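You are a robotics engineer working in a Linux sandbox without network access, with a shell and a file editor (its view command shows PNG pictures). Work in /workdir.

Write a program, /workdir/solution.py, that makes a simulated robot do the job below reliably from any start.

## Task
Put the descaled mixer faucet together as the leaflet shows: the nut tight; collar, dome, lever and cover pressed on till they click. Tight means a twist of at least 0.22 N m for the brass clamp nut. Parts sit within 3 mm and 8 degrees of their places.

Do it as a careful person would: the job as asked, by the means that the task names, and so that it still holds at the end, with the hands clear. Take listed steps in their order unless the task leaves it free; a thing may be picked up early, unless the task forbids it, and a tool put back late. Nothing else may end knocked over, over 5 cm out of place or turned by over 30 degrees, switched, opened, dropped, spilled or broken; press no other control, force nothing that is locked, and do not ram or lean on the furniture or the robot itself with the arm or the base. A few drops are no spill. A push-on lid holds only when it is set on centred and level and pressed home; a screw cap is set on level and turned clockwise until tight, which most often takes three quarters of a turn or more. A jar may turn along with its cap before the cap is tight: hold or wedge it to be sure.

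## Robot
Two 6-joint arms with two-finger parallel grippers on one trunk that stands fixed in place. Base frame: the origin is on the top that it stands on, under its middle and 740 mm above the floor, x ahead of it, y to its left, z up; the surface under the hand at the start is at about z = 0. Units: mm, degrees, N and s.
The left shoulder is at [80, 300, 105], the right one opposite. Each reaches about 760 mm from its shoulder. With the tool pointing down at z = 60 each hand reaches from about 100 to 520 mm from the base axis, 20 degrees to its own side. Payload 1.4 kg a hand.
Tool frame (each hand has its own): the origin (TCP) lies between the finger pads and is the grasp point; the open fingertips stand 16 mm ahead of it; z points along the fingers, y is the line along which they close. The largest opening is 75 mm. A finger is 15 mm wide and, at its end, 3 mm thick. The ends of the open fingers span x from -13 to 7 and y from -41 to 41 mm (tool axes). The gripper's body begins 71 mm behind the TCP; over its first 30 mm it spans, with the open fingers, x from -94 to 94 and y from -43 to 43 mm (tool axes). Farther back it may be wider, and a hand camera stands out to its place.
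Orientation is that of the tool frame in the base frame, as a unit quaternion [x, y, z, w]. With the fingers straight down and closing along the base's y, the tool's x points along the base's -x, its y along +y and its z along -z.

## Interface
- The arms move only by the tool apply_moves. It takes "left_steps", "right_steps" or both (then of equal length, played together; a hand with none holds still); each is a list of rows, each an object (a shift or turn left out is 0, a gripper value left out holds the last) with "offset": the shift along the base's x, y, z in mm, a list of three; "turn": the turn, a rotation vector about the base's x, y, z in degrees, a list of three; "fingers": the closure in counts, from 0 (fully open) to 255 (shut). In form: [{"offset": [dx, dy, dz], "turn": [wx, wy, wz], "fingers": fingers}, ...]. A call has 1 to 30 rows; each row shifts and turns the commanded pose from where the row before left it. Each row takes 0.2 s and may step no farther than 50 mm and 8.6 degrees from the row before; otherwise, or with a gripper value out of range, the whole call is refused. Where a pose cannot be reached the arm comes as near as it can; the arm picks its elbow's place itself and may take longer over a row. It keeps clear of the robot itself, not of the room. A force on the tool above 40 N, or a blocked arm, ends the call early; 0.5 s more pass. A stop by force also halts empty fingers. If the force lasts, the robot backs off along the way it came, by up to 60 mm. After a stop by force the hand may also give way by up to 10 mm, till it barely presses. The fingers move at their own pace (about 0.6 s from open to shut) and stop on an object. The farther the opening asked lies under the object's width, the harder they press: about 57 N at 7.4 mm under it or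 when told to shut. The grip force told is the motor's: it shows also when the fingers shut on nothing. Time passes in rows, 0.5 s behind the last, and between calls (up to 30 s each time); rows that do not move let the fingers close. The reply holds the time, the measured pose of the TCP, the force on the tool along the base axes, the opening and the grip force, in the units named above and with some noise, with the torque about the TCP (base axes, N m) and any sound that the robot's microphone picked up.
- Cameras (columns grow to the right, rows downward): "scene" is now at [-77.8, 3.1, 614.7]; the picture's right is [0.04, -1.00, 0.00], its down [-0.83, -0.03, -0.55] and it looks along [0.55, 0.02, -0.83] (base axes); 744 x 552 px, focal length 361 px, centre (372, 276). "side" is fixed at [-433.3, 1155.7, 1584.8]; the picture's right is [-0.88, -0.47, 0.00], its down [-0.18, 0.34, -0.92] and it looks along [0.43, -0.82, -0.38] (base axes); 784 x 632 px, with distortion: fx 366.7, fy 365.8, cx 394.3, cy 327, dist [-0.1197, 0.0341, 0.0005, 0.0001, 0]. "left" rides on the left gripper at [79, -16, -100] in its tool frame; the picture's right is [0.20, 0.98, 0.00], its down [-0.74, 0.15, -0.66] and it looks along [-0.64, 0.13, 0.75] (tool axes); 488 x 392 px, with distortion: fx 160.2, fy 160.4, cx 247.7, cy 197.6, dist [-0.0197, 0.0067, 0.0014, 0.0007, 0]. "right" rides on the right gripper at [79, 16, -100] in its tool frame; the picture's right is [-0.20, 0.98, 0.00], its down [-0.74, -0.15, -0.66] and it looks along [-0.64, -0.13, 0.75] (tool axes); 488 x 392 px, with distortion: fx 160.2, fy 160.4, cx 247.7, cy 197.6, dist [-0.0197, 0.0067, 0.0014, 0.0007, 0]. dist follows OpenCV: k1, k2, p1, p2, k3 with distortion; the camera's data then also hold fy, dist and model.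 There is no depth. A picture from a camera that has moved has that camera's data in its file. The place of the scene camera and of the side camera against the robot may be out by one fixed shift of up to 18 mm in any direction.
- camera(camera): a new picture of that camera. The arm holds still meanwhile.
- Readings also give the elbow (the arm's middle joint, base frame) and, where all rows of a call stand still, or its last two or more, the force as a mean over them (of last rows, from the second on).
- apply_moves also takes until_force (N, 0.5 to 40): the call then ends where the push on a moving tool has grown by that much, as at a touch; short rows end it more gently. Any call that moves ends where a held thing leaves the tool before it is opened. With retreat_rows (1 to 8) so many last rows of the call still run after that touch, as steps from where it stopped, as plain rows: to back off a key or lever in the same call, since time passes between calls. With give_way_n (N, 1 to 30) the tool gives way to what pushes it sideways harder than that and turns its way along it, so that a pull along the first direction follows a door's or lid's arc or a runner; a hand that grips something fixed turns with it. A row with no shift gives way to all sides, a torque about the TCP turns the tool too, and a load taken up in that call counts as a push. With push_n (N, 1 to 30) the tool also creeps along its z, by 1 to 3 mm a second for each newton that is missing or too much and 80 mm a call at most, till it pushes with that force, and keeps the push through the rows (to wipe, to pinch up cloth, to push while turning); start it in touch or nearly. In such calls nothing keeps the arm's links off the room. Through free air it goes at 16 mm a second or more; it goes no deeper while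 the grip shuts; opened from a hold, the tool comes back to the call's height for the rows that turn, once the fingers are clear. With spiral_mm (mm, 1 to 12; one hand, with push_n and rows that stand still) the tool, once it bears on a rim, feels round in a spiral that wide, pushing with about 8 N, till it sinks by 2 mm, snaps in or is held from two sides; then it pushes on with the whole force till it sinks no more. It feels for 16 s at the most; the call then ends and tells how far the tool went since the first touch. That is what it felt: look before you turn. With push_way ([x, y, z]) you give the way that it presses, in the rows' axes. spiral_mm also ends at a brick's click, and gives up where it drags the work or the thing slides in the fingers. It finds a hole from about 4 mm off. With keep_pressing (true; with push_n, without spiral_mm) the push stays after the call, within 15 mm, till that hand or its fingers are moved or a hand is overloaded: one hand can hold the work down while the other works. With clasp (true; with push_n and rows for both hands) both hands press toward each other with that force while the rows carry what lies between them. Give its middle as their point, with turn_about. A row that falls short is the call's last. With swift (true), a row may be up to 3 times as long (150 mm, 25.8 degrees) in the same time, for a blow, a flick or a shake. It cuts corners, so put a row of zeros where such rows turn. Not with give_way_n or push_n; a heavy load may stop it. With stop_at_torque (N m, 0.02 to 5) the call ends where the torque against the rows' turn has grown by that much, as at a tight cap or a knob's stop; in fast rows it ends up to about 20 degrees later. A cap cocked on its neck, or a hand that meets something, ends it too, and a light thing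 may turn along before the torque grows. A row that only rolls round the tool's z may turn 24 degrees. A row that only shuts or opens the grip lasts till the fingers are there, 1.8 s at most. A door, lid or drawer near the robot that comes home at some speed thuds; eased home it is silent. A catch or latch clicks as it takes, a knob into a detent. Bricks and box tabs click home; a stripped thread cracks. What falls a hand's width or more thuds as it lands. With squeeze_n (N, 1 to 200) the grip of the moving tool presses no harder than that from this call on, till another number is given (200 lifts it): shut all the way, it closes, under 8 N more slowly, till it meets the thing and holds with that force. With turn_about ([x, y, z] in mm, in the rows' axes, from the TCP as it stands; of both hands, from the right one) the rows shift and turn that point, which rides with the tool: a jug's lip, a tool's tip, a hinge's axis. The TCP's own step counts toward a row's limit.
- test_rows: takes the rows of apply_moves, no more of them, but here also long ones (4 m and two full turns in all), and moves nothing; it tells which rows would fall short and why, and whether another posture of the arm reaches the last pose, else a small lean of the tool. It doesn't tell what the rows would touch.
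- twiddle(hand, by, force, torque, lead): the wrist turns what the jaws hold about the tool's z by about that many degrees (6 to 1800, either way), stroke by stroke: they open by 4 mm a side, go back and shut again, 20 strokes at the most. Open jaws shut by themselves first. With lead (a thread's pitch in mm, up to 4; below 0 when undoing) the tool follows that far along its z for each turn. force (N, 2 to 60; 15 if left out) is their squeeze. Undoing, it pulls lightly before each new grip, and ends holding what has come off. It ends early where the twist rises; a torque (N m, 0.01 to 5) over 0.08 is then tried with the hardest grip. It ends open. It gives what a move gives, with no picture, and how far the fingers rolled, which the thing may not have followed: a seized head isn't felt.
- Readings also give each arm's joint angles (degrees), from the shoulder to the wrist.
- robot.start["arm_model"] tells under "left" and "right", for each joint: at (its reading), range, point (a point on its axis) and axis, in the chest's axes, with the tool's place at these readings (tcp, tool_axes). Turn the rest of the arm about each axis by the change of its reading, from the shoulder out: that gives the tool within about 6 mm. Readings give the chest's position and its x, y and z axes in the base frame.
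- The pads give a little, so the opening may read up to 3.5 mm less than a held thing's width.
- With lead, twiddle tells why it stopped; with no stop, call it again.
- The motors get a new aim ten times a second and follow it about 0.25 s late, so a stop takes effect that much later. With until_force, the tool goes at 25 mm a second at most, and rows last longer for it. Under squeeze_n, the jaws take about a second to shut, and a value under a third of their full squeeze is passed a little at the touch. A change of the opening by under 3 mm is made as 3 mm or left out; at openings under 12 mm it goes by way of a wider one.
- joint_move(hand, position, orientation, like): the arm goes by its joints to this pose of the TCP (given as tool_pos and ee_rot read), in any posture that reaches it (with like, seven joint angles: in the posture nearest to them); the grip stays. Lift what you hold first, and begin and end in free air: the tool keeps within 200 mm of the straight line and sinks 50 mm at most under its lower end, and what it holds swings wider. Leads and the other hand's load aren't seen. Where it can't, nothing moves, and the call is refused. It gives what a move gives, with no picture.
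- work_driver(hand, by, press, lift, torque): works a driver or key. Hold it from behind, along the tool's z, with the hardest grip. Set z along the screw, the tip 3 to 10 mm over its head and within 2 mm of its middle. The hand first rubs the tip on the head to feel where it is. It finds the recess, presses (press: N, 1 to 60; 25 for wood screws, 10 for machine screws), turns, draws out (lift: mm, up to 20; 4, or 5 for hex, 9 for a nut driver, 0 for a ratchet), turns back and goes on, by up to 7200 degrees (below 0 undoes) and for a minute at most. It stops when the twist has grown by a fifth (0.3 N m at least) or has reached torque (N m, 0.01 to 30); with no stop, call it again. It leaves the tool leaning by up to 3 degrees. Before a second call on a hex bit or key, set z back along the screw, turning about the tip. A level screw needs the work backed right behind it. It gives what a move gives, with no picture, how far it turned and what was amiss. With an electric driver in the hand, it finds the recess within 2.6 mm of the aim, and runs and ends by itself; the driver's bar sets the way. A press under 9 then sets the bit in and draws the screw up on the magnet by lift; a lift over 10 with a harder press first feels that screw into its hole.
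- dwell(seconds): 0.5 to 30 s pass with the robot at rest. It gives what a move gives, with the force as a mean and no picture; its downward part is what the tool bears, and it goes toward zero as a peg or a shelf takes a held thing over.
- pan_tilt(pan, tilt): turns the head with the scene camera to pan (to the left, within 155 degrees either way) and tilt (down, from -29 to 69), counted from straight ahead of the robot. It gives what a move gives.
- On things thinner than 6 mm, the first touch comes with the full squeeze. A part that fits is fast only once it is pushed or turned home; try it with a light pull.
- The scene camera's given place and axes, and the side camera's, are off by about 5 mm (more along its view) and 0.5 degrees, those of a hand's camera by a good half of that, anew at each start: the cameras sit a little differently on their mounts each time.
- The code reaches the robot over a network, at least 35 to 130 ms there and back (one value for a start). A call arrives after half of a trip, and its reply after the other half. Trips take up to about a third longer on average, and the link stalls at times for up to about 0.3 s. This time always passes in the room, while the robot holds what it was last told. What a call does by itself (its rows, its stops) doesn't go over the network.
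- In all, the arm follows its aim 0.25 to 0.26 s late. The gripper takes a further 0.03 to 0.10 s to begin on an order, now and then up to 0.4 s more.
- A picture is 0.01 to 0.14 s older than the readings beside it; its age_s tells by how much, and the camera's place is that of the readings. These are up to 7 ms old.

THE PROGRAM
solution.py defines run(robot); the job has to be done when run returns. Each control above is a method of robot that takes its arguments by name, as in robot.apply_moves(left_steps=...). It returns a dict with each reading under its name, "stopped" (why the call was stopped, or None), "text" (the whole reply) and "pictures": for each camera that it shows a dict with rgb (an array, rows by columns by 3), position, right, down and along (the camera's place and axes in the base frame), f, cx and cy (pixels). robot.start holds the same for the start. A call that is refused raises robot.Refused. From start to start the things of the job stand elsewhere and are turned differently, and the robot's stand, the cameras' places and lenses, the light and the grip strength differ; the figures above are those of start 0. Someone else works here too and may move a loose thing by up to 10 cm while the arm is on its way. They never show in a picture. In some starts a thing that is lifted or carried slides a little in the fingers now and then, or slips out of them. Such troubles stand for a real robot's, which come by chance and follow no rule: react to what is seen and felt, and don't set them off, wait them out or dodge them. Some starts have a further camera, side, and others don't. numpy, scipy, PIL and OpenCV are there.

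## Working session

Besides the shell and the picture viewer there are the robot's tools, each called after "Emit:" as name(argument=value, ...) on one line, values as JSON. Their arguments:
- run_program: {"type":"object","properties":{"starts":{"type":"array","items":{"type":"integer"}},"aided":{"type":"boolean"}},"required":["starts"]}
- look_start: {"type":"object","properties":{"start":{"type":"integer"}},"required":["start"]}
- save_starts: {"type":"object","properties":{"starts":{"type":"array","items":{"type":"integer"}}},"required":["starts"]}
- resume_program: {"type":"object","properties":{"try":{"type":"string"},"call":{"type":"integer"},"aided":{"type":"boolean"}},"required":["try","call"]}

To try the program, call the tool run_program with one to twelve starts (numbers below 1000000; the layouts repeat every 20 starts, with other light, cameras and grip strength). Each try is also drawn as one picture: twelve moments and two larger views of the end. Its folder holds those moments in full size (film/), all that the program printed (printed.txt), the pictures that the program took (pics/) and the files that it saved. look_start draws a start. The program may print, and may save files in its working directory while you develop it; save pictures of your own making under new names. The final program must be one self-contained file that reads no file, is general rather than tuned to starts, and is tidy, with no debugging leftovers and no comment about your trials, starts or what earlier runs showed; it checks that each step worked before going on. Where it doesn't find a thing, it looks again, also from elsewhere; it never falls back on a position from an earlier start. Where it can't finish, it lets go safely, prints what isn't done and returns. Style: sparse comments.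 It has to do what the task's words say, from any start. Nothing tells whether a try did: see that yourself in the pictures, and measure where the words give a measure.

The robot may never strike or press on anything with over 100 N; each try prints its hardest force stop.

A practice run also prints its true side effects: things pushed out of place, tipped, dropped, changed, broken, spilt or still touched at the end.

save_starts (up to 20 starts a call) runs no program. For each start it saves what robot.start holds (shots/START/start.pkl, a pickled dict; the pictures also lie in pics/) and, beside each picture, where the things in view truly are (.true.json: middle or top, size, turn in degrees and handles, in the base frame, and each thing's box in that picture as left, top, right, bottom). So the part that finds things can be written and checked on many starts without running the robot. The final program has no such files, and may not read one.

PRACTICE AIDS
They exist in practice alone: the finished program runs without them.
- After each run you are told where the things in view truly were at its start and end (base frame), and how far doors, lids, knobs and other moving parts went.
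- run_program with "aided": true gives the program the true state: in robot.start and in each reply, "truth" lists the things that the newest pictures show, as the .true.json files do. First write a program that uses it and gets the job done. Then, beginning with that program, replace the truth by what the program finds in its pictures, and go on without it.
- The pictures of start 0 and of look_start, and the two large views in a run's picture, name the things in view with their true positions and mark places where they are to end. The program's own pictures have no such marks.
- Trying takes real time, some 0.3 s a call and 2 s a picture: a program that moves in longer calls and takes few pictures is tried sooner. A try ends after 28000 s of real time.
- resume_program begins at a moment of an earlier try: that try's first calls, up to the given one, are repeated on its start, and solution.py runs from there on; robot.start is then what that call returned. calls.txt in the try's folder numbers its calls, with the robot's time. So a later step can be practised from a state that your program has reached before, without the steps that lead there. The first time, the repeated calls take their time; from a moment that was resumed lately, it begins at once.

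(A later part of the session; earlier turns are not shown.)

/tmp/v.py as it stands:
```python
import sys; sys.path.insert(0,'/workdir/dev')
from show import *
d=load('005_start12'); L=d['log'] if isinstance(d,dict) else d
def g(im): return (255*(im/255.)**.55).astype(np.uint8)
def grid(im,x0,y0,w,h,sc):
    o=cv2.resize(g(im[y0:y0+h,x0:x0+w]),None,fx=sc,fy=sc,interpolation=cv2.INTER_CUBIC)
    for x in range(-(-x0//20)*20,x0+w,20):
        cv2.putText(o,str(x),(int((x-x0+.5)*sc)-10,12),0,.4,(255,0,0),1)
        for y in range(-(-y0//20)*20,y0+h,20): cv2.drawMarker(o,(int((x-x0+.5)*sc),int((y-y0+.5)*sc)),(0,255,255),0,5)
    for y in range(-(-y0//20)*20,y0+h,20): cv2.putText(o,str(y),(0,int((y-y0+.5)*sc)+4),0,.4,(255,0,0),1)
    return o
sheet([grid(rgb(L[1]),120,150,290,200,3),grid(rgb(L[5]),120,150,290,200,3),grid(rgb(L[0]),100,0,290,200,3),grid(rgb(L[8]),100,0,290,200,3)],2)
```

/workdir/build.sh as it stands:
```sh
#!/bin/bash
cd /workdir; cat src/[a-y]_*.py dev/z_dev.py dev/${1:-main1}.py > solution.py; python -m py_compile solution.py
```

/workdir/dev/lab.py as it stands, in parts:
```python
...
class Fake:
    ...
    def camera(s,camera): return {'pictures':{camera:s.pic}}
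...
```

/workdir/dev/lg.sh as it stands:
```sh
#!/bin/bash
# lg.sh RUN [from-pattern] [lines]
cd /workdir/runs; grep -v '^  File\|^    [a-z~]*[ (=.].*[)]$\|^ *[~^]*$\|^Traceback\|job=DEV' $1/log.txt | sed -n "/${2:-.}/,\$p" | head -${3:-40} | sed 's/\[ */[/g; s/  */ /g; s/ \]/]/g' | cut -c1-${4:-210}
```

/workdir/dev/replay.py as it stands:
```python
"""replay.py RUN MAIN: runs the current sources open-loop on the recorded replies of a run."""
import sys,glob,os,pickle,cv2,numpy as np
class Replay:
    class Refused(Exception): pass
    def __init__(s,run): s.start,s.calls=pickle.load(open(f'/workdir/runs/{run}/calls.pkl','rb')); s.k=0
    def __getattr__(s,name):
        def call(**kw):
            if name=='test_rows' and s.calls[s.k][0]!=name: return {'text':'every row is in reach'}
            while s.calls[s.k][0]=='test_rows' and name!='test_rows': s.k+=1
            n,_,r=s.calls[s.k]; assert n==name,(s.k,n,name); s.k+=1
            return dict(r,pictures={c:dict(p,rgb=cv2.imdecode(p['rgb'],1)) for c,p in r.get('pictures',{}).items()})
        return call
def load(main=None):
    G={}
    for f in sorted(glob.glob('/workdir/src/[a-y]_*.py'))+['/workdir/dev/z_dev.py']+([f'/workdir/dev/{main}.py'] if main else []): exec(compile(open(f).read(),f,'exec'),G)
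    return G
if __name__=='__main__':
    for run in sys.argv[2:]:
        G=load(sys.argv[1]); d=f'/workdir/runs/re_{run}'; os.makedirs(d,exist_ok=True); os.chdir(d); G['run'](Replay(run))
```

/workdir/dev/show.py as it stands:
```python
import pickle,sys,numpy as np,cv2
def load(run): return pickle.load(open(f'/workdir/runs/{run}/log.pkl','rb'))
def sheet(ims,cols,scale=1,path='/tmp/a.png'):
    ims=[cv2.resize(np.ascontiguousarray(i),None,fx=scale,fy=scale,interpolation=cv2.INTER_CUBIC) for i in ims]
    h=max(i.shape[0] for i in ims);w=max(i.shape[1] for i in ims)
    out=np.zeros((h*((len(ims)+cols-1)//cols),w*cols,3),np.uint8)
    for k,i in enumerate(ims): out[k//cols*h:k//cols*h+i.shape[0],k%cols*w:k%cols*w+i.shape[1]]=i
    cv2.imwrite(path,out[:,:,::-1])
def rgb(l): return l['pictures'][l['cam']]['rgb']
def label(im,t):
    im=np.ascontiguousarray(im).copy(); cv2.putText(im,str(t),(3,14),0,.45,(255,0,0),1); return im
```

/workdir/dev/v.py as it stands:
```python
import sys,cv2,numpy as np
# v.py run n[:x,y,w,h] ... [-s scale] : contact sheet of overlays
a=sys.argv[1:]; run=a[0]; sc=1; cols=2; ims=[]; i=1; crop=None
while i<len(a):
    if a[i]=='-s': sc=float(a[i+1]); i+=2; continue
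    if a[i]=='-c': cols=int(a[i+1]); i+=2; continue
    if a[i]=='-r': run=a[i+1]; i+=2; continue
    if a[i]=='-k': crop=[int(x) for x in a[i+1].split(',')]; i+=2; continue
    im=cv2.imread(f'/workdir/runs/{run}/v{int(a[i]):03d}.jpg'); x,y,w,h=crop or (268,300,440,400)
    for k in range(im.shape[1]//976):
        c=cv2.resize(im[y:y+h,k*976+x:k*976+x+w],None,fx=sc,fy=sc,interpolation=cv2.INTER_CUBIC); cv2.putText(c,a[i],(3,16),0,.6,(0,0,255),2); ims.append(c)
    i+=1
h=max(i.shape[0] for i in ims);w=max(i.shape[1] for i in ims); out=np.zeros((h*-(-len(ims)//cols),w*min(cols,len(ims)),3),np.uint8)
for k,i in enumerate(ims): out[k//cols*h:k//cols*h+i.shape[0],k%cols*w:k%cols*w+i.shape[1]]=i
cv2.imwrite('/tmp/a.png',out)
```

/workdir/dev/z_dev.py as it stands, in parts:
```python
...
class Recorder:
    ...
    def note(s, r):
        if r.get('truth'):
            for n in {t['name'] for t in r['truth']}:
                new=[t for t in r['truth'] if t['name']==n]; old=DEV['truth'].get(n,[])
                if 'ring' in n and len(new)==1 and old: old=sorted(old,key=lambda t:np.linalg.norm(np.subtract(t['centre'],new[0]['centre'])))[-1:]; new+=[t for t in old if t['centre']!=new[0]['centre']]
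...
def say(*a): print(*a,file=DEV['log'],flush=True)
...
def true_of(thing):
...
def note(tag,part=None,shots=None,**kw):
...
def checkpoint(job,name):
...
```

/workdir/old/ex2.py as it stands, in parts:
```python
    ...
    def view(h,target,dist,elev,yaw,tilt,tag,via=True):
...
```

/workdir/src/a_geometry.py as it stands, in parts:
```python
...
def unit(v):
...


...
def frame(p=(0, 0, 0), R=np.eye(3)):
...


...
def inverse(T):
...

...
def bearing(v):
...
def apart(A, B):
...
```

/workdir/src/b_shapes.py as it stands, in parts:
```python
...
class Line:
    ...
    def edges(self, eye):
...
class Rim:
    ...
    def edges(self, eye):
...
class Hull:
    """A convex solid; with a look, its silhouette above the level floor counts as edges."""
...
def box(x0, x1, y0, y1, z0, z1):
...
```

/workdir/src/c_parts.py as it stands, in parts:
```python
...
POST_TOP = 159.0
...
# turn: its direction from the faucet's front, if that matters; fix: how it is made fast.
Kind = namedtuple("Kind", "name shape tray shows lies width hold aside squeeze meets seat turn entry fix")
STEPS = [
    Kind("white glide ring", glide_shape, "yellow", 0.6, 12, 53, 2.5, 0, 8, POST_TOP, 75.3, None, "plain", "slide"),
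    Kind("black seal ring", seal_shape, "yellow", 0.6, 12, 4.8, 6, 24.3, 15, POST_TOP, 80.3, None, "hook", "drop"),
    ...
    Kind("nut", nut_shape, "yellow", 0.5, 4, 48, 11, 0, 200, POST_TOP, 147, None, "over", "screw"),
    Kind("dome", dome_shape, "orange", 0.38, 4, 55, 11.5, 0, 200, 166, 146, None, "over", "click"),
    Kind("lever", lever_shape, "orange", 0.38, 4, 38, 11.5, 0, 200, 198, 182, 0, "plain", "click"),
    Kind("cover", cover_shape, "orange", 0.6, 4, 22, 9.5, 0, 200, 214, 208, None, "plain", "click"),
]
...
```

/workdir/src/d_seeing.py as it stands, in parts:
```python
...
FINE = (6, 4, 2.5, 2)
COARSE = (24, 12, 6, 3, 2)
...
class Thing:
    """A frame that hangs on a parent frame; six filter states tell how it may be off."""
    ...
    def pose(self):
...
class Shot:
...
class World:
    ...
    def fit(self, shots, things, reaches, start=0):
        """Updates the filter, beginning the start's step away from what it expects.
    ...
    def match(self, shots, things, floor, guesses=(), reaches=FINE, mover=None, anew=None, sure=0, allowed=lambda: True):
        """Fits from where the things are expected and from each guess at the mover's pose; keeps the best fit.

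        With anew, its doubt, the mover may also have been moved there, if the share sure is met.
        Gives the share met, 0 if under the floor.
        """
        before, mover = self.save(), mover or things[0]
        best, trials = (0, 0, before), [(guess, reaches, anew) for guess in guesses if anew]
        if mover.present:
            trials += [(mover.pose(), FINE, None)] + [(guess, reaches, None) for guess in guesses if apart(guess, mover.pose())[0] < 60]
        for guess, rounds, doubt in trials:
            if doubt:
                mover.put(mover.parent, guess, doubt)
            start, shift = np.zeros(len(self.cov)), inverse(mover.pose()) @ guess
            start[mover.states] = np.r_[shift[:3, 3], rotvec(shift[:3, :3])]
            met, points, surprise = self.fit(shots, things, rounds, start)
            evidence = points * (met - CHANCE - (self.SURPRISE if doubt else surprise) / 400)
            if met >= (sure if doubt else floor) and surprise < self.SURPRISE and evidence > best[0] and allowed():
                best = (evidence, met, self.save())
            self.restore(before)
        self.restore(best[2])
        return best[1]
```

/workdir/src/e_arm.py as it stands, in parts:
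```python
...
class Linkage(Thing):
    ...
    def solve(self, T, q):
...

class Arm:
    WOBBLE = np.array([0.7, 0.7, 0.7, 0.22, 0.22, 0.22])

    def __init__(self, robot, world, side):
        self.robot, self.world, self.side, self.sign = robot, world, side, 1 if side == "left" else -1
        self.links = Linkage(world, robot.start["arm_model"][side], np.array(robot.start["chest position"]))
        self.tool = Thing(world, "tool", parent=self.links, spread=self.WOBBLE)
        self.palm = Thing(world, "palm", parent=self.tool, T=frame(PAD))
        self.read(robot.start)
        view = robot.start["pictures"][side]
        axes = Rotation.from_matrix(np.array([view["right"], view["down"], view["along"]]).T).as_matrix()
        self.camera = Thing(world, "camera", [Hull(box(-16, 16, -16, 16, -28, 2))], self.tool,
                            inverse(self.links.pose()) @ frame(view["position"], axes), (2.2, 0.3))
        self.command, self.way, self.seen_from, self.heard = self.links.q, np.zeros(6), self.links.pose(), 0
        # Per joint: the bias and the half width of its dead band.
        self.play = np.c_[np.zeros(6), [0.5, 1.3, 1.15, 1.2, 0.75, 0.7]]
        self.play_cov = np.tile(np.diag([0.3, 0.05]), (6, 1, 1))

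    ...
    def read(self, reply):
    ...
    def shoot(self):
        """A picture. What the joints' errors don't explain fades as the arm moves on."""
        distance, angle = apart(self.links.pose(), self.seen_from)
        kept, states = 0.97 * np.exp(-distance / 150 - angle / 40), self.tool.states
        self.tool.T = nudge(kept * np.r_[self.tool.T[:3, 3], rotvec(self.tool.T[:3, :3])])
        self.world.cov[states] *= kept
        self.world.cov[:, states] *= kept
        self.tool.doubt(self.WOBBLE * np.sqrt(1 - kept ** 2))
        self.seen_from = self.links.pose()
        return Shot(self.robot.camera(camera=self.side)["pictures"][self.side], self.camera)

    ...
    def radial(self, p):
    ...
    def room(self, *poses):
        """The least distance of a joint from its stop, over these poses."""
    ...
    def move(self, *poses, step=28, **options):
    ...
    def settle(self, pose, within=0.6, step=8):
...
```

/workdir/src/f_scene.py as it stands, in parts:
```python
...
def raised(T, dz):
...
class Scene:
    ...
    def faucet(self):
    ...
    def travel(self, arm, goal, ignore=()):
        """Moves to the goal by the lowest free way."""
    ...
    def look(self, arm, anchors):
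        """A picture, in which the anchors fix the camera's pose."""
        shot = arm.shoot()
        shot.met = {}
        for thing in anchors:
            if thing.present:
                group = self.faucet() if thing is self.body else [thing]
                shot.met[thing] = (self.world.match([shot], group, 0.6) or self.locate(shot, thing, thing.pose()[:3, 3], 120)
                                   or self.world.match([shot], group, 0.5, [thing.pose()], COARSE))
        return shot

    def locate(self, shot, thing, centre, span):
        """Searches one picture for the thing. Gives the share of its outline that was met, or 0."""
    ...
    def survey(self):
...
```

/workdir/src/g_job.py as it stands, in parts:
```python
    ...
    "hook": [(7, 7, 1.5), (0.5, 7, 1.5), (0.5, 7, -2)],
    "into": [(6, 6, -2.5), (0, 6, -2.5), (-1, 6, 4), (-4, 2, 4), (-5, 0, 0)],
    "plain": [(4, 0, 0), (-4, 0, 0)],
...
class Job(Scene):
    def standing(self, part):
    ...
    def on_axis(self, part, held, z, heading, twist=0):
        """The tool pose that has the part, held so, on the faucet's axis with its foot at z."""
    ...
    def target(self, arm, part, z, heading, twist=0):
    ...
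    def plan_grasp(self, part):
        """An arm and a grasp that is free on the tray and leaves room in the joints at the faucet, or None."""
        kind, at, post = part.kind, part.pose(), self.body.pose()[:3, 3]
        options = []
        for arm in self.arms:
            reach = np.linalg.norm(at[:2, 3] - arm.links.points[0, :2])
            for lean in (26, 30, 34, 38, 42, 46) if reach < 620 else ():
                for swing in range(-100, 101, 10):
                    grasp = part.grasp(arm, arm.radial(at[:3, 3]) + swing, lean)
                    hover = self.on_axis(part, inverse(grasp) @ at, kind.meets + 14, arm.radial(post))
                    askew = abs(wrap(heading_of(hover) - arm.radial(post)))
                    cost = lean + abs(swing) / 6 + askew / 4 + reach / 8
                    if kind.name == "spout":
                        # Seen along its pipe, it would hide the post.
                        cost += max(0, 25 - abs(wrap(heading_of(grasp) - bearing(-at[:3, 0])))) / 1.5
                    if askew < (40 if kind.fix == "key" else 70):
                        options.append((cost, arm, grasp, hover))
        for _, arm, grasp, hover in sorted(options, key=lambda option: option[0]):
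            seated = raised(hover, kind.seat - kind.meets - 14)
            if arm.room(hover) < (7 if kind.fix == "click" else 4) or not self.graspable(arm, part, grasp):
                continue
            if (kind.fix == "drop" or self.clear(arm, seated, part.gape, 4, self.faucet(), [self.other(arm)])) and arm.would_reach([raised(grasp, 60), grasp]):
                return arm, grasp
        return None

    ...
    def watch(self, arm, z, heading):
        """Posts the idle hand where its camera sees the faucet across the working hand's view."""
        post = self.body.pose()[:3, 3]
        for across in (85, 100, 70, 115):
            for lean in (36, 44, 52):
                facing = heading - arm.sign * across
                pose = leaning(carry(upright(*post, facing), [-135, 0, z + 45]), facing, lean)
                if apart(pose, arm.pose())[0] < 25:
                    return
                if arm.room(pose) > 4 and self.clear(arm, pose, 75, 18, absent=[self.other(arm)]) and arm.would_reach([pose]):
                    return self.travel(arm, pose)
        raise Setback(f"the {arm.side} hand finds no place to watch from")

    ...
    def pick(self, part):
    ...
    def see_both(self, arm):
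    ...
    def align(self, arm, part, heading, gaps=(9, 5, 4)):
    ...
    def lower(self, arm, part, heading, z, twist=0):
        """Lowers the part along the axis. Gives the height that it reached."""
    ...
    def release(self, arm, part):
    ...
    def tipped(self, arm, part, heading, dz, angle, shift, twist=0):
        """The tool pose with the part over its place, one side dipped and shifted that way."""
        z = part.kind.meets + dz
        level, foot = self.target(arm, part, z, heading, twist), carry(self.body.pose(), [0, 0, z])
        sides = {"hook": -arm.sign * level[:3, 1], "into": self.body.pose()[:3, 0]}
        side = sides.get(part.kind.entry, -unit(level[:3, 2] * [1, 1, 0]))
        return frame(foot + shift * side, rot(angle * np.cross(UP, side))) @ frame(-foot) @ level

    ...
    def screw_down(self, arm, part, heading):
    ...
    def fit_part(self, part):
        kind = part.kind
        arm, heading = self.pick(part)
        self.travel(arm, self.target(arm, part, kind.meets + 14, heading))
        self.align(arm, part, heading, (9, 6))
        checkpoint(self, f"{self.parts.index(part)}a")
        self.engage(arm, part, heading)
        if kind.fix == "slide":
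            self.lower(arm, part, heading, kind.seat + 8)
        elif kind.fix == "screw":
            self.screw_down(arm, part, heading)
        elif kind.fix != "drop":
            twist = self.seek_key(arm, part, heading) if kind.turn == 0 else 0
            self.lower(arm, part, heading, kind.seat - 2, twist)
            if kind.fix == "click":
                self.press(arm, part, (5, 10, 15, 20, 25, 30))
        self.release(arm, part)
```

```bash
cd /workdir; dev/lg.sh 017_start0 . 40 150 | sed 's/palm.*TRUE/TRUE/'
```

```text
[318] dip cart on [-3.3 0.3 157.6] t10.2 y0.0
[320] RESULT cart on [2.6 -1.1 159.5] t1.7 y0.4 off=[0 0] tw=0 force=[-6.2 -6.3 -4.4]
[323] align cart on [-10.2 3.3 170.3] t0.5 y1.4 TRUE [5 1 169] t1 y1 | body.60 cart.52 | body.56 #1
[329] dip cart on [-4.8 -1. 162.8] t10.1 y4.0
[331] RESULT cart on [4.1 -2.7 159.9] t2.2 y9.0 off=[1.5 0.] tw=4 force=[-7.8 -6.5 -2.3]
[334] align cart on [5.3 1.7 162.1] t0.5 y5.3 TRUE [18 -1 164] t1 y5 | body.00 cart.63 | body.56 #2
[343] dip cart on [-2.7 -1.7 159.5] t10.3 y-4.2
 apply_moves stopped: None | right hand out of reach, approached as far as the arm can: row 2 (row 2: the arm would meet the other arm; short by 7.0 m
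[345] RESULT cart on [0. -0.6 156.7] t4.6 y-4.7 off=[0. 1.5] tw=-4 force=[-6.5 -6.9 -5.5]
[348] align cart on [0.4 7.7 163.5] t3.7 y-1.9 TRUE [15 5 164] t4 y-2 | body.00 cart.67 | body.56 #3
[357] dip cart on [0.2 3.8 158.9] t10.1 y-4.1
 apply_moves stopped: None | right hand out of reach, approached as far as the arm can: row 2 (row 2: the arm would meet the other arm; short by 18.0 
[359] RESULT cart on [-0.9 2.8 156.3] t5.2 y-5.2 off=[-1.5 0.] tw=-4 force=[-7.2 -6.8 -0.4]
[362] align cart on [-0.6 -2. 157.2] t4.3 y-1.7 TRUE [15 -4 158] t4 y-1 | body.00 cart.68 | body.57 #4
[371] dip cart on [-13.6 -0.9 155.2] t11.8 y3.1
[373] RESULT cart on [0.3 1.6 156.5] t1.0 y11.8 off=[0. -1.5] tw=4 force=[-7.2 -6.6 -3.3]
[376] align cart on [2.2 10.1 159.2] t3.5 y5.6 TRUE [13 5 159] t7 y6 | body.00 cart.61 | body.60 #5
[383] dip cart on [-3.1 -1.6 160.2] t10.3 y7.8
[385] RESULT cart on [0.4 -3.6 157.2] t1.5 y9.8 off=[0 0] tw=7 force=[-7.6 -6.9 -6.1]
[388] align cart on [-0.6 1.9 168.2] t0.7 y0.9 TRUE [10 -1 169] t3 y2 | body.00 cart.61 | body.60 #6
[397] dip cart on [-2.5 -0.9 160.4] t10.0 y-7.1
[399] RESULT cart on [-0.5 -0.4 157.9] t1.7 y6.2 off=[0 0] tw=-7 force=[-7.6 -8.1 -5.4]
[400] lowered cart on [-3. -1.6 158.1] t3.1 y10.6 to=140 force=[3.7 8.2 9.5] opening=23.7
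[401] lowered cart on [-0. -2.5 157.4] t4.1 y11.0 to=130 force=[3.3 5.4 12.] opening=23.7
[402] lowered cart on [-0.9 -4.8 157.1] t5.1 y11.0 to=124 force=[3. 3.7 12.4] opening=23.7
[403] lowered cart on [-0.8 -6.3 156.9] t5.7 y10.8 to=120 force=[2.7 2.8 14.] opening=23.7
[404] lowered cart on [-0.5 -6.4 156.7] t6.1 y10.9 to=116 force=[1.3 1.4 14.5] opening=23.7
[406] in cart on [-0.4 -6.8 157.1] t6.2 y10.8 TRUE [12 -5 159] t1 y12 | body.00 | body.58 #7
wall 1183 cpu 34
```

```bash
cd /workdir/dev; python v.py 017_start0 -s 0.7 -k 60,150,860,634 1 -r 016_start0 50
```

```text
(no output)
```

View /tmp/a.png

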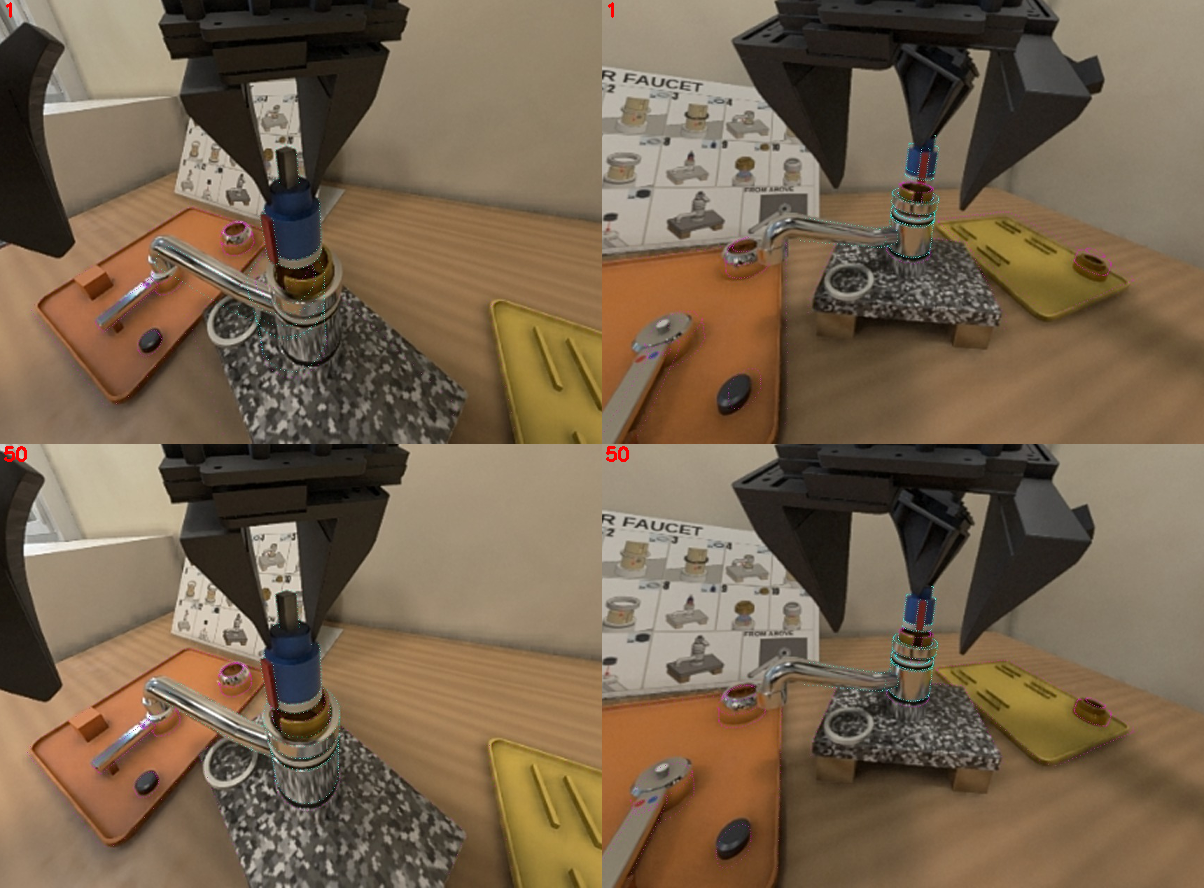

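```bash
cd /workdir/dev; cat > dbg1.py <<'E'
"""dbg1.py MAIN RUN FROM TO: prints every fit between these calls."""
import sys,os,numpy as np
from replay import *
G=load(sys.argv[1]); run=sys.argv[2]; a,b=map(int,sys.argv[3:5]); D=G['DEV']; W=G['World']; fit=W.fit
def spy(self,shots,things,reaches,start=0):
    k=D.get('base',0)+len(D['calls'])
    if k>b: os._exit(0)
    p=things[0].pose()[:3,3]; r=fit(self,shots,things,reaches,start)
    if k>=a: print(k,things[0].name[:8],len(things),reaches[0],'met %.2f n %d surprise %.0f'%r,p.round(),things[0].pose()[:3,3].round(),flush=True)
    return r
W.fit=spy
d=f'/workdir/runs/re_{run}'; os.makedirs(d,exist_ok=True); os.chdir(d); G['run'](Replay(run))
E
export OMP_NUM_THREADS=1 OPENBLAS_NUM_THREADS=1; python dbg1.py main2 017_start0 320 323
```

```text
322 faucet b 7 6 met 0.60 n 413 surprise 14 [333.   6.   0.] [333.   6.   0.]
323 faucet b 7 6 met 0.37 n 558 surprise 22 [333.   6.   0.] [333.   6.   0.]
323 faucet b 7 24 met 0.56 n 550 surprise 31 [333.   6.   0.] [322.  15.  -0.]
323 faucet b 7 24 met 0.56 n 550 surprise 31 [333.   6.   0.] [322.  15.  -0.]
323 faucet b 7 24 met 0.56 n 550 surprise 31 [333.   6.   0.] [322.  15.  -0.]
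323 faucet b 7 6 met 0.37 n 558 surprise 22 [333.   6.   0.] [333.   6.   0.]
323 faucet b 7 24 met 0.38 n 556 surprise 107 [333.   6.   0.] [333.   6.   0.]
323 faucet b 7 24 met 0.38 n 556 surprise 107 [333.   6.   0.] [333.   6.   0.]
323 faucet b 7 24 met 0.38 n 556 surprise 107 [333.   6.   0.] [333.   6.   0.]
323 cartridg 1 6 met 0.56 n 221 surprise 13 [335.  12. 171.] [331.   8. 167.]
323 cartridg 1 6 met 0.56 n 221 surprise 12 [329.   7. 170.] [331.   8. 167.]
323 cartridg 1 6 met 0.56 n 221 surprise 13 [323.   3. 171.] [331.   8. 167.]
323 cartridg 1 6 met 0.56 n 221 surprise 13 [336.  13. 166.] [331.   9. 167.]
323 cartridg 1 6 met 0.56 n 221 surprise 12 [331.   9. 166.] [331.   8. 167.]
323 cartridg 1 6 met 0.56 n 221 surprise 13 [325.   4. 166.] [331.   8. 167.]
323 cartridg 1 6 met 0.52 n 221 surprise 5 [329.   7. 170.] [329.   7. 170.]
323 cartridg 1 6 met 0.53 n 220 surprise 4 [329.   7. 170.] [329.   7. 170.]
323 cartridg 1 6 met 0.52 n 221 surprise 5 [329.   7. 170.] [329.   7. 170.]
323 cartridg 1 6 met 0.53 n 221 surprise 4 [329.   7. 170.] [329.   7. 170.]
323 cartridg 1 6 met 0.49 n 221 surprise 12 [329.   7. 170.] [329.   7. 170.]
323 cartridg 1 6 met 0.52 n 221 surprise 5 [329.   7. 170.] [329.   7. 170.]
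323 cartridg 1 6 met 0.52 n 220 surprise 1 [329.   7. 170.] [330.   8. 170.]
```

```bash
cd /workdir/dev; export OMP_NUM_THREADS=1 OPENBLAS_NUM_THREADS=1; python - <<'E'
import pickle,numpy as np
np.set_printoptions(precision=1,suppress=True)
for run,ks in (('016_start0',(303,309,313)),('017_start0',(0,1,2,3,4,5,6,7,8))):
    s,c=pickle.load(open(f'/workdir/runs/{run}/calls.pkl','rb'))
    for k in ks:
        n,kw,r=c[k]
        if 'left_tool_pos' in r: print(run,k,n,r['time'],np.array(r['left_tool_pos']),np.array(r['left_joint angles']),np.array(r['left_ft_force']),np.array(r['right_tool_pos']))
st=pickle.load(open('/workdir/runs/016_start0/ck_6a.pkl','rb'))
for p,d in st['things'][:10]: print(d['name'],d['T'] if d['T'].ndim==1 else d['T'][:3,3], d.get('q'))
E
```

```text
016_start0 313 apply_moves 462.3 [224.   99.7 206.2] [ 55.6 -22.8   0.  108.3  60.2 102.7  19.4] [-0.1  0.1  0. ] [334.1  20.7 232. ]
017_start0 0 dwell 463.5 [224.   99.8 206.3] [ 55.6 -22.8   0.  108.3  60.2 102.7  19.4] [ 0.4 -0.4 -0.2] [334.2  20.6 232.2]
017_start0 1 apply_moves 466.1 [223.9  99.8 206.3] [ 55.6 -22.8   0.  108.3  60.2 102.7  19.4] [0.8 0.  0.2] [326.5  20.9 228. ]
017_start0 2 apply_moves 467.6 [223.9  99.8 206.3] [ 55.6 -22.8   0.  108.3  60.2 102.7  19.4] [ 0.4 -1.2 -0.7] [325.9  20.1 229.8]
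017_start0 3 apply_moves 469.6 [223.9  99.9 206.3] [ 55.6 -22.8   0.  108.3  60.2 102.7  19.4] [ 0.1 -0.9 -0.3] [325.3  20.6 222.1]
017_start0 4 apply_moves 476.3 [223.9  99.9 206.3] [ 55.6 -22.8   0.  108.3  60.2 102.7  19.4] [ 0.2 -0.1  0.1] [323.3  21.3 222.3]
017_start0 5 apply_moves 479.5 [223.9  99.9 206.3] [ 55.6 -22.9   0.  108.3  60.2 102.7  19.4] [ 0.8 -0.2 -0.8] [329.1  18.6 223.5]
017_start0 6 apply_moves 481.3 [223.9 100.  206.3] [ 55.6 -22.9   0.  108.3  60.2 102.7  19.4] [ 0.6  0.  -0.7] [328.3  17.6 233.5]
root [-0.3 -1.9 -0.7] None
joints [-2.3  0.4  0.7  2.1 -3.2  0.4] [51.5 21.4 56.1 73.4 98.1 11. ]
tool [-0.  -0.3  1. ] None
palm [1.9 0.1 9. ] None
camera [  78.2   14.1 -102.7] None
root [ 0.5  0.4 -0. ] None
joints [ 1.1 -0.2  0.6 -0.8 -0.8 -2.7] [ 55.  -22.5 107.6  59.3 102.   18.8]
tool [2.2 1.  0.5] None
palm [ 1.4 -0.3  9.5] None
camera [  78.9  -16.1 -100.5] None
```

```bash
cd /workdir; python - <<'E'
p='src/e_arm.py'; s=open(p).read()
s=s.replace('''        view = robot.start["pictures"][side]
        axes = Rotation.from_matrix(np.array([view["right"], view["down"], view["along"]]).T).as_matrix()
        self.camera = Thing(world, "camera", [Hull(box(-16, 16, -16, 16, -28, 2))], self.tool,
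                            inverse(self.links.pose()) @ frame(view["position"], axes), (2.2, 0.3))
''','''        self.mount = inverse(self.links.pose()) @ viewpoint(robot.start["pictures"][side])
        self.camera = Thing(world, "camera", [Hull(box(-16, 16, -16, 16, -28, 2))], self.tool, self.mount, (2.2, 0.3))
''')
s=s.replace('''class Arm:
''','''def viewpoint(picture):
    axes = np.array([picture["right"], picture["down"], picture["along"]]).T
    return frame(picture["position"], Rotation.from_matrix(axes).as_matrix())


class Arm:
''')
s=s.replace('''        distance, angle = apart(self.links.pose(), self.seen_from)
''','''        picture = self.robot.camera(camera=self.side)["pictures"][self.side]
        q = self.links.solve(viewpoint(picture) @ inverse(self.mount), self.links.q)
        self.links.q = self.links.q if q is None else q
        distance, angle = apart(self.links.pose(), self.seen_from)
''')
s=s.replace('''return Shot(self.robot.camera(camera=self.side)["pictures"][self.side], self.camera)''','return Shot(picture, self.camera)')
open(p,'w').write(s)
p='src/f_scene.py'; s=open(p).read()
s=s.replace('''                group = self.faucet() if thing is self.body else [thing]
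                shot.met[thing] = (self.world.match([shot], group, 0.6) or self.locate(shot, thing, thing.pose()[:3, 3], 120)
                                   or self.world.match([shot], group, 0.5, [thing.pose()], COARSE))
''','''                shot.met[thing] = (self.world.match([shot], [thing], 0.6) or self.locate(shot, thing, thing.pose()[:3, 3], 120)
                                   or self.world.match([shot], [thing], 0.5, [thing.pose()], COARSE))
        if shot.met.get(self.body) and self.faucet()[1:]:
            shot.met[self.faucet()[-1]] = self.world.match([shot], self.faucet()[1:], 0.35, reaches=FINE[1:])
''')
s=s.replace('''            group = self.faucet() if thing is self.body else [thing]
            return poses and self.world.match([shot], group, 0.5''','''            return poses and self.world.match([shot], [thing], 0.5''')
open(p,'w').write(s)
p='src/d_seeing.py'; s=open(p).read()
s=s.replace("trials += [(mover.pose(), FINE, None)]","trials += [(mover.pose(), reaches if reaches != COARSE else FINE, None)]")
open(p,'w').write(s)
p='src/g_job.py'; s=open(p).read()
s=s.replace("[-135, 0, z + 45]","[-150, 0, z + 45]")
s=s.replace('"into": self.body.pose()[:3, 0]','"into": unit(level[:3, 2] * [1, 1, 0])')
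s=s.replace('''            if arm.room(hover) < (7 if kind.fix == "click" else 4)''','''            if arm.room(hover) < {"click": 7, "key": 13}.get(kind.fix, 4)''')
open(p,'w').write(s)
E
cat > dev/main2.py <<'E'
def main(job):
    job.survey()
    p=job.parts[6]; arm,heading=job.pick(p); m=159; job.travel(arm,job.target(arm,p,m+14,heading)); job.align(arm,p,heading,(9,7)); checkpoint(job,'6a')
    W=[(7,9,-3),(-0.5,9,-3),(-1,9,6),(-3,8,6),(-4.5,3,4),(-5,0,1)]
    for off,tw in (((0,0),0),((1.5,0),4),((0,1.5),-4),((-1.5,0),-4),((0,-1.5),0)):
        way=[frame([*off,0])@job.tipped(arm,p,heading,*w[:3],tw) for w in W]
        arm.settle(way[0],0.8,3)
        arm.move(way[1],step=2,free=False); note('dip',p)
        arm.move(*way[2:4],step=2,free=False); note('swept',p)
        arm.move(*way[4:],step=2,free=False)
        note('RESULT',p,off=off,tw=tw)
        for t in (4,8,0,-4,-8,-12,4):
            if job.standing(p)[2,3]<155.3: break
            job.lower(arm,p,heading,153,tw+t)
        z=job.standing(p)[2,3]
        if off==(0,-1.5): break
        arm.move(job.target(arm,p,z+3,0),job.target(arm,p,m+8,0),step=6,free=False)
        job.align(arm,p,heading,(7,))
    if z<156:
        tw=bearing(job.standing(p)[:3,0])
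        for z in (140,130,124,120,116): job.lower(arm,p,0,z,tw)
    note('in',p,job.see_both(arm)); checkpoint(job,'6b')
E
./build.sh main2
```

```text
(no output)
```

Emit:
run_program(starts=[0,3], aided=true)

```text
start 0: the program ran to its end; ended at 238 s after 158 calls; force stops 0; side effects: mixer cartridge is still touched; picture: runs/018_start0/film.png
truly, at the start (base frame, mm): faucet body middle [335.0, 11.0, 80.0], turned -115.0 degrees; white glide ring middle [446.0, -201.0, 15.0], turned -92.0 degrees; black seal ring middle [440.0, -341.0, 15.0], turned -92.0 degrees; swivel spout middle [370.0, 345.0, 39.0], turned -90.0 degrees; black seal ring middle [361.0, -197.0, 15.0], turned -92.0 degrees; white glide ring middle [355.0, -337.0, 15.0], turned -92.0 degrees; blue mixer cartridge middle [266.0, -269.0, 41.0], turned -2.0 degrees; chrome collar middle [274.0, -193.0, 10.0], turned -92.0 degrees; brass clamp nut middle [267.0, -343.0, 18.0], turned -92.0 degrees; chrome dome middle [451.0, 210.0, 21.0], turned -90.0 degrees; mixer lever middle [308.0, 255.0, 20.0], turned -90.0 degrees; grey screw cover middle [278.0, 192.0, 10.0], turned -90.0 degrees; orange tray middle [363.0, 280.0, 17.0], turned -90.0 degrees; yellow tray middle [358.0, -267.0, 6.0], turned -92.0 degrees; faucet leaflet middle [623.0, 303.0, 133.0], turned -92.0 degrees
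truly, at the end (base frame, mm): faucet body middle [335.0, 11.0, 80.0], turned -115.0 degrees; white glide ring middle [446.0, -201.0, 15.0], turned -92.0 degrees; black seal ring middle [440.0, -341.0, 15.0], turned -92.0 degrees; swivel spout middle [370.0, 345.0, 39.0], turned -90.0 degrees; black seal ring middle [361.0, -197.0, 15.0], turned -92.0 degrees; white glide ring middle [355.0, -337.0, 15.0], turned -92.0 degrees; blue mixer cartridge middle [334.0, 12.0, 164.0], turned -114.0 degrees; chrome collar middle [274.0, -193.0, 10.0], turned -92.0 degrees; brass clamp nut middle [267.0, -343.0, 18.0], turned -92.0 degrees; chrome dome middle [451.0, 210.0, 21.0], turned -90.0 degrees; mixer lever middle [308.0, 255.0, 20.0], turned -90.0 degrees; grey screw cover middle [278.0, 192.0, 10.0], turned -90.0 degrees; orange tray middle [363.0, 280.0, 17.0], turned -90.0 degrees; yellow tray middle [358.0, -267.0, 6.0], turned -92.0 degrees; faucet leaflet middle [623.0, 303.0, 133.0], turned -92.0 degrees

start 3: the program ran to its end; ended at 233 s after 149 calls; force stops 0; side effects: mixer cartridge is still touched; picture: runs/018_start3/film.png
truly, at the start (base frame, mm): faucet body middle [302.0, -145.0, 80.0], turned -95.0 degrees; white glide ring middle [400.0, -333.0, 15.0], turned -79.0 degrees; black seal ring middle [428.0, -470.0, 15.0], turned -79.0 degrees; swivel spout middle [320.0, 195.0, 39.0], turned -90.0 degrees; black seal ring middle [317.0, -350.0, 15.0], turned -79.0 degrees; white glide ring middle [344.0, -487.0, 15.0], turned -79.0 degrees; blue mixer cartridge middle [242.0, -443.0, 41.0], turned 11.0 degrees; chrome collar middle [231.0, -367.0, 10.0], turned -79.0 degrees; brass clamp nut middle [260.0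, -515.0, 18.0], turned -79.0 degrees; chrome dome middle [401.0, 60.0, 21.0], turned -90.0 degrees; mixer lever middle [258.0, 105.0, 20.0], turned -90.0 degrees; grey screw cover middle [228.0, 42.0, 10.0], turned -90.0 degrees; yellow tray middle [330.0, -419.0, 6.0], turned -79.0 degrees; orange tray middle [313.0, 130.0, 17.0], turned -90.0 degrees; faucet leaflet middle [565.0, 114.0, 133.0], turned -90.0 degrees
truly, at the end (base frame, mm): faucet body middle [302.0, -145.0, 80.0], turned -95.0 degrees; white glide ring middle [400.0, -333.0, 15.0], turned -79.0 degrees; black seal ring middle [428.0, -470.0, 15.0], turned -79.0 degrees; swivel spout middle [320.0, 195.0, 39.0], turned -90.0 degrees; black seal ring middle [317.0, -350.0, 15.0], turned -79.0 degrees; white glide ring middle [344.0, -487.0, 15.0], turned -79.0 degrees; blue mixer cartridge middle [301.0, -145.0, 164.0], turned -95.0 degrees; chrome collar middle [231.0, -367.0, 10.0], turned -79.0 degrees; brass clamp nut middle [260.0, -515.0, 18.0], turned -79.0 degrees; chrome dome middle [401.0, 60.0, 21.0], turned -90.0 degrees; mixer lever middle [258.0, 105.0, 20.0], turned -90.0 degrees; grey screw cover middle [228.0, 42.0, 10.0], turned -90.0 degrees; orange tray middle [313.0, 130.0, 17.0], turned -90.0 degrees; yellow tray middle [330.0, -419.0, 6.0], turned -79.0 degrees; faucet leaflet middle [565.0, 114.0, 133.0], turned -90.0 degrees
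```

```bash
cd /workdir; for s in 0 3; do dev/lg.sh 018_start$s 'plan cart' 70 150 | sed 's/palm.*TRUE/TRUE/; s/ force=.*//; s/ cart on//' | grep -v approach; done
```

```text
[60] plan cart at [253.4 -267.5 5.] t0.0 y115.6 arm=right heading=-0.44 lean=30.0 post=37.8
[72] gripped cart at [254.2 -265.3 4.3] t0.0 y115.8 opening=24.0
[74] lifted cart at [254.1 -266. 62.1] t1.0 y115.2 TRUE [263 -263 62] t0 y117 | cart.63 #14 opening=24.0
[78] align [-2.1 3.1 170.9] t0.3 y0.3 TRUE [-2 3 169] t1 y-0 | body.73 cart.60 | body.79 #15
[84] align [1.1 -0.6 167.3] t0.3 y0.3 TRUE [1 -1 166] t1 y-0 | body.70 cart.65 | body.81 #16
CHECKPOINT 6a call 88 cpu 23
[93] dip [0.1 0.5 161.4] t8.4 y-0.3
[94] swept [-1.1 1.1 153.3] t10.0 y-0.2
[95] RESULT [-1.1 -0.3 152.1] t1.0 y-0.1 off=[0 0] tw=0
[98] align [-0.3 3.6 163.4] t1.1 y-0.0 TRUE [-1 3 162] t2 y-0 | body.72 cart.67 | body.79 #17
[107] dip [1.7 1.7 159.1] t9.0 y4.0
[108] swept [-0.4 0.4 155.2] t9.6 y4.0
[109] RESULT [-0.5 -1. 155.6] t0.4 y4.0 off=[1.5 0.] tw=4
[110] lowered [-2.4 -1.3 155.4] t1.1 y6.3 to=153
[111] lowered [-2.4 -2.4 154.9] t1.0 y10.1 to=153
[114] align [1.8 3.3 161.5] t0.9 y-0.1 TRUE [2 3 160] t3 y-3 | body.73 cart.60 | body.77 #18
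[121] dip [0.4 3.7 159.] t9.1 y-4.5
[122] swept [-0.3 0.9 156.3] t9.0 y-3.7
[123] RESULT [-0.3 -0.3 157.4] t0.6 y-3.9 off=[0. 1.5] tw=-4
[124] lowered [-2.2 0.3 153.3] t0.9 y-0.1 to=153
[127] align [0.8 0.5 160.6] t1.2 y-0.2 TRUE [2 0 159] t3 y-3 | body.68 cart.62 | body.75 #19
[133] dip [2.3 5.2 159.5] t8.9 y-4.4
[134] swept [0.2 0.6 156.6] t8.8 y-3.8
[135] RESULT [0.4 -0.7 157.6] t0.9 y-4.0 off=[-1.5 0.] tw=-4
[136] lowered [-1.1 -0.2 150.] t0.2 y0.0 to=153
[139] align [0.2 0.7 163.4] t0.7 y-0.0 TRUE [0 1 162] t2 y-3 | body.72 cart.64 | body.80 #20
[148] dip [-0.4 2.8 160.3] t8.5 y-0.2
[149] swept [-3.6 1. 155.5] t9.2 y-0.4
[150] RESULT [-1.8 -0.8 156.] t0.7 y-0.1 off=[0. -1.5] tw=0
[151] lowered [-1. -0.5 155.2] t0.5 y3.8 to=153
[152] lowered [-1.3 -0.4 142.] t0.4 y3.5 to=140
[153] lowered [-1. -0.9 132.3] t0.4 y3.8 to=130
[154] lowered [-0.7 -1.3 129.1] t0.7 y3.7 to=124
[155] lowered [-0.9 -1.3 127.7] t0.7 y3.6 to=120
[156] lowered [-0.5 -1.5 128.5] t1.2 y3.8 to=116
[158] in [-0.6 -1.5 128.1] t1.2 y3.9 TRUE [0 -1 127] t0 y1 | body.67 | body.75 #21
CHECKPOINT 6b call 158 cpu 28
wall 451 cpu 28
[60] plan cart at [248.8 -435.8 4.] t0.0 y108.7 arm=right heading=-35.7 lean=30.0 post=32.2
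[72] gripped cart at [249.5 -434. 4.1] t0.1 y109.6 opening=24.0
[74] lifted cart at [248.7 -433.4 62.2] t0.4 y110.3 TRUE [239 -438 61] t1 y108 | cart.58 #15 opening=24.0
[78] align [0.1 -1. 174.7] t0.9 y-1.2 TRUE [1 -2 173] t2 y-2 | body.68 cart.54 | body.68 #16
[84] align [3.7 -0.5 166.] t0.4 y-0.1 TRUE [4 -1 164] t1 y-0 | body.67 cart.57 | body.67 #17
CHECKPOINT 6a call 88 cpu 30
[93] dip [3.3 0.6 158.4] t8.9 y-0.2
[94] swept [0.3 -0.5 154.5] t9.3 y-0.3
[95] RESULT [0.2 -1.5 153.8] t0.5 y0.1 off=[0 0] tw=0
[98] align [-0.9 0.2 167.6] t0.3 y0.1 TRUE [-1 1 166] t0 y-0 | body.66 cart.57 | body.69 #18
[102] dip [0.9 1. 157.2] t9.1 y3.8
[103] swept [1.5 -1.3 152.9] t10.0 y3.9
[104] RESULT [-0.4 -1.3 153.] t0.5 y4.2 off=[1.5 0.] tw=4
[107] align [-0.4 -0.7 166.5] t0.3 y0.3 TRUE [-1 0 165] t0 y-0 | body.69 cart.55 | body.68 #19
[116] dip [2.7 0.8 158.2] t9.2 y-4.5
[117] swept [-0.2 0.3 155.2] t9.3 y-4.3
[118] RESULT [0.1 -0.3 155.4] t0.2 y-4.0 off=[0. 1.5] tw=-4
[119] lowered [0.6 -0.1 153.4] t0.3 y-0.1 to=153
[122] align [1.2 1.8 165.5] t0.6 y-0.2 TRUE [1 1 164] t1 y-0 | body.66 cart.56 | body.68 #20
[128] dip [2.3 1.9 158.1] t9.0 y-4.6
[129] swept [0.5 -0.6 154.2] t9.0 y-4.2
[130] RESULT [-0. -1.2 155.3] t0.3 y-3.9 off=[-1.5 0.] tw=-4
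[131] lowered [-0.2 -0.8 154.5] t0.1 y-0.3 to=153
[134] align [-0.7 0.2 167.4] t0.1 y0.0 TRUE [-1 0 166] t1 y-0 | body.67 cart.56 | body.69 #21
[140] dip [1.7 2. 158.] t8.8 y-0.5
[141] swept [-1.1 0.7 157.9] t8.2 y-0.5
[142] RESULT [-0.4 -0.4 154.4] t0.3 y0.1 off=[0. -1.5] tw=0
[143] lowered [-0.4 -0.8 140.5] t0.2 y-0.1 to=140
[144] lowered [-0.2 -0.5 130.6] t0.3 y-0.0 to=130
[145] lowered [-1.1 -0.3 128.] t0.8 y0.2 to=124
[146] lowered [-1.1 -1.5 127.5] t0.9 y0.3 to=120
[147] lowered [-2.5 -0.9 127.8] t2.1 y-0.1 to=116
[149] in [-2.2 -0.8 127.8] t2.0 y-0.2 TRUE [-1 0 127] t1 y-0 | body.69 | body.62 #22
CHECKPOINT 6b call 149 cpu 35
wall 439 cpu 35
```

```bash
cd /workdir
python - <<'E'
p='src/g_job.py'; s=open(p).read()
s=s.replace('"into": [(6, 6, -2.5), (0, 6, -2.5), (-1, 6, 4), (-4, 2, 4), (-5, 0, 0)],','"into": [(7, 9, -3), (-0.5, 9, -3), (-1, 9, 6), (-3, 8, 6), (-4.5, 3, 4), (-5, 0, 1)],')
s=s.replace("hover = self.on_axis(part, inverse(grasp) @ at, kind.meets + 14, arm.radial(post))","hover = self.on_axis(part, inverse(grasp) @ at, kind.hover, arm.radial(post))")
s=s.replace("seated = raised(hover, kind.seat - kind.meets - 14)","seated = raised(hover, kind.seat - kind.hover)")
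s=s.replace("self.travel(arm, self.target(arm, part, kind.meets + 14, heading))","self.travel(arm, self.target(arm, part, kind.hover, heading))")
open(p,'w').write(s)
p='src/c_parts.py'; s=open(p).read()
s=s.replace('squeeze meets seat','squeeze hover meets seat').replace(', POST_TOP, ',', 173, POST_TOP, ')
s=s.replace('30, 173, POST_TOP, 125,','30, 173, POST_TOP, 127.7,').replace('48, 11, 0, 200, 173, POST_TOP, 147, None, "over"','48, 13, 0, 200, 211, POST_TOP, 146, None, "plain"')
s=s.replace('200, 166, 146,','200, 211, 166, 146,').replace('200, 198, 182,','200, 214, 200.3, 182,').replace('200, 214, 208,','200, 230, 214, 208,')
open(p,'w').write(s)
E
cat > dev/main2.py <<'E'
RESUME=('018_start0/ck_6b.pkl',158)
def main(job):
    p=job.parts[6]; arm=job.arms[0]; job.lower(arm,p,0,127,3); job.release(arm,p)
    p=job.parts[7]; arm,heading=job.pick(p); job.travel(arm,job.target(arm,p,p.kind.hover,heading)); job.align(arm,p,heading,(30,9,6)); checkpoint(job,'7a')
    for z in (160,156,153,150): job.lower(arm,p,heading,z)
    note('on',p,job.see_both(arm)); say(true_of(p))
    job.screw_down(arm,p,heading); say(true_of(p)); say(arm.reply['text'][:1500])
    checkpoint(job,'7b'); job.release(arm,p); checkpoint(job,7)
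E
./build.sh main2
```

```text
(no output)
```

Emit:
resume_program(try="018_start0", call=158, aided=true)

```text
start 0: the program ran to its end; ended at 371 s after 84 calls; force stops 0; side effects: none; picture: runs/019_start0/film.png
truly, at the start (base frame, mm): faucet body middle [335.0, 11.0, 80.0], turned -115.0 degrees; white glide ring middle [446.0, -201.0, 15.0], turned -92.0 degrees; black seal ring middle [440.0, -341.0, 15.0], turned -92.0 degrees; swivel spout middle [370.0, 345.0, 39.0], turned -90.0 degrees; black seal ring middle [361.0, -197.0, 15.0], turned -92.0 degrees; white glide ring middle [355.0, -337.0, 15.0], turned -92.0 degrees; blue mixer cartridge middle [266.0, -269.0, 41.0], turned -2.0 degrees; chrome collar middle [274.0, -193.0, 10.0], turned -92.0 degrees; brass clamp nut middle [267.0, -343.0, 18.0], turned -92.0 degrees; chrome dome middle [451.0, 210.0, 21.0], turned -90.0 degrees; mixer lever middle [308.0, 255.0, 20.0], turned -90.0 degrees; grey screw cover middle [278.0, 192.0, 10.0], turned -90.0 degrees; orange tray middle [363.0, 280.0, 17.0], turned -90.0 degrees; yellow tray middle [358.0, -267.0, 6.0], turned -92.0 degrees; faucet leaflet middle [623.0, 303.0, 133.0], turned -92.0 degrees
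truly, at the end (base frame, mm): faucet body middle [335.0, 11.0, 80.0], turned -115.0 degrees; white glide ring middle [446.0, -201.0, 15.0], turned -92.0 degrees; swivel spout middle [370.0, 345.0, 39.0], turned -90.0 degrees; black seal ring middle [361.0, -197.0, 15.0], turned -92.0 degrees; blue mixer cartridge middle [334.0, 12.0, 164.0], turned -115.0 degrees; chrome collar middle [275.0, -194.0, 10.0], turned -92.0 degrees; brass clamp nut middle [335.0, 11.0, 166.0], turned 142.0 degrees; chrome dome middle [451.0, 210.0, 21.0], turned -90.0 degrees; mixer lever middle [308.0, 255.0, 20.0], turned -90.0 degrees; grey screw cover middle [278.0, 192.0, 10.0], turned -90.0 degrees; orange tray middle [363.0, 280.0, 17.0], turned -90.0 degrees; yellow tray middle [359.0, -267.0, 6.0], turned -92.0 degrees; faucet leaflet middle [623.0, 303.0, 133.0], turned -92.0 degrees
```

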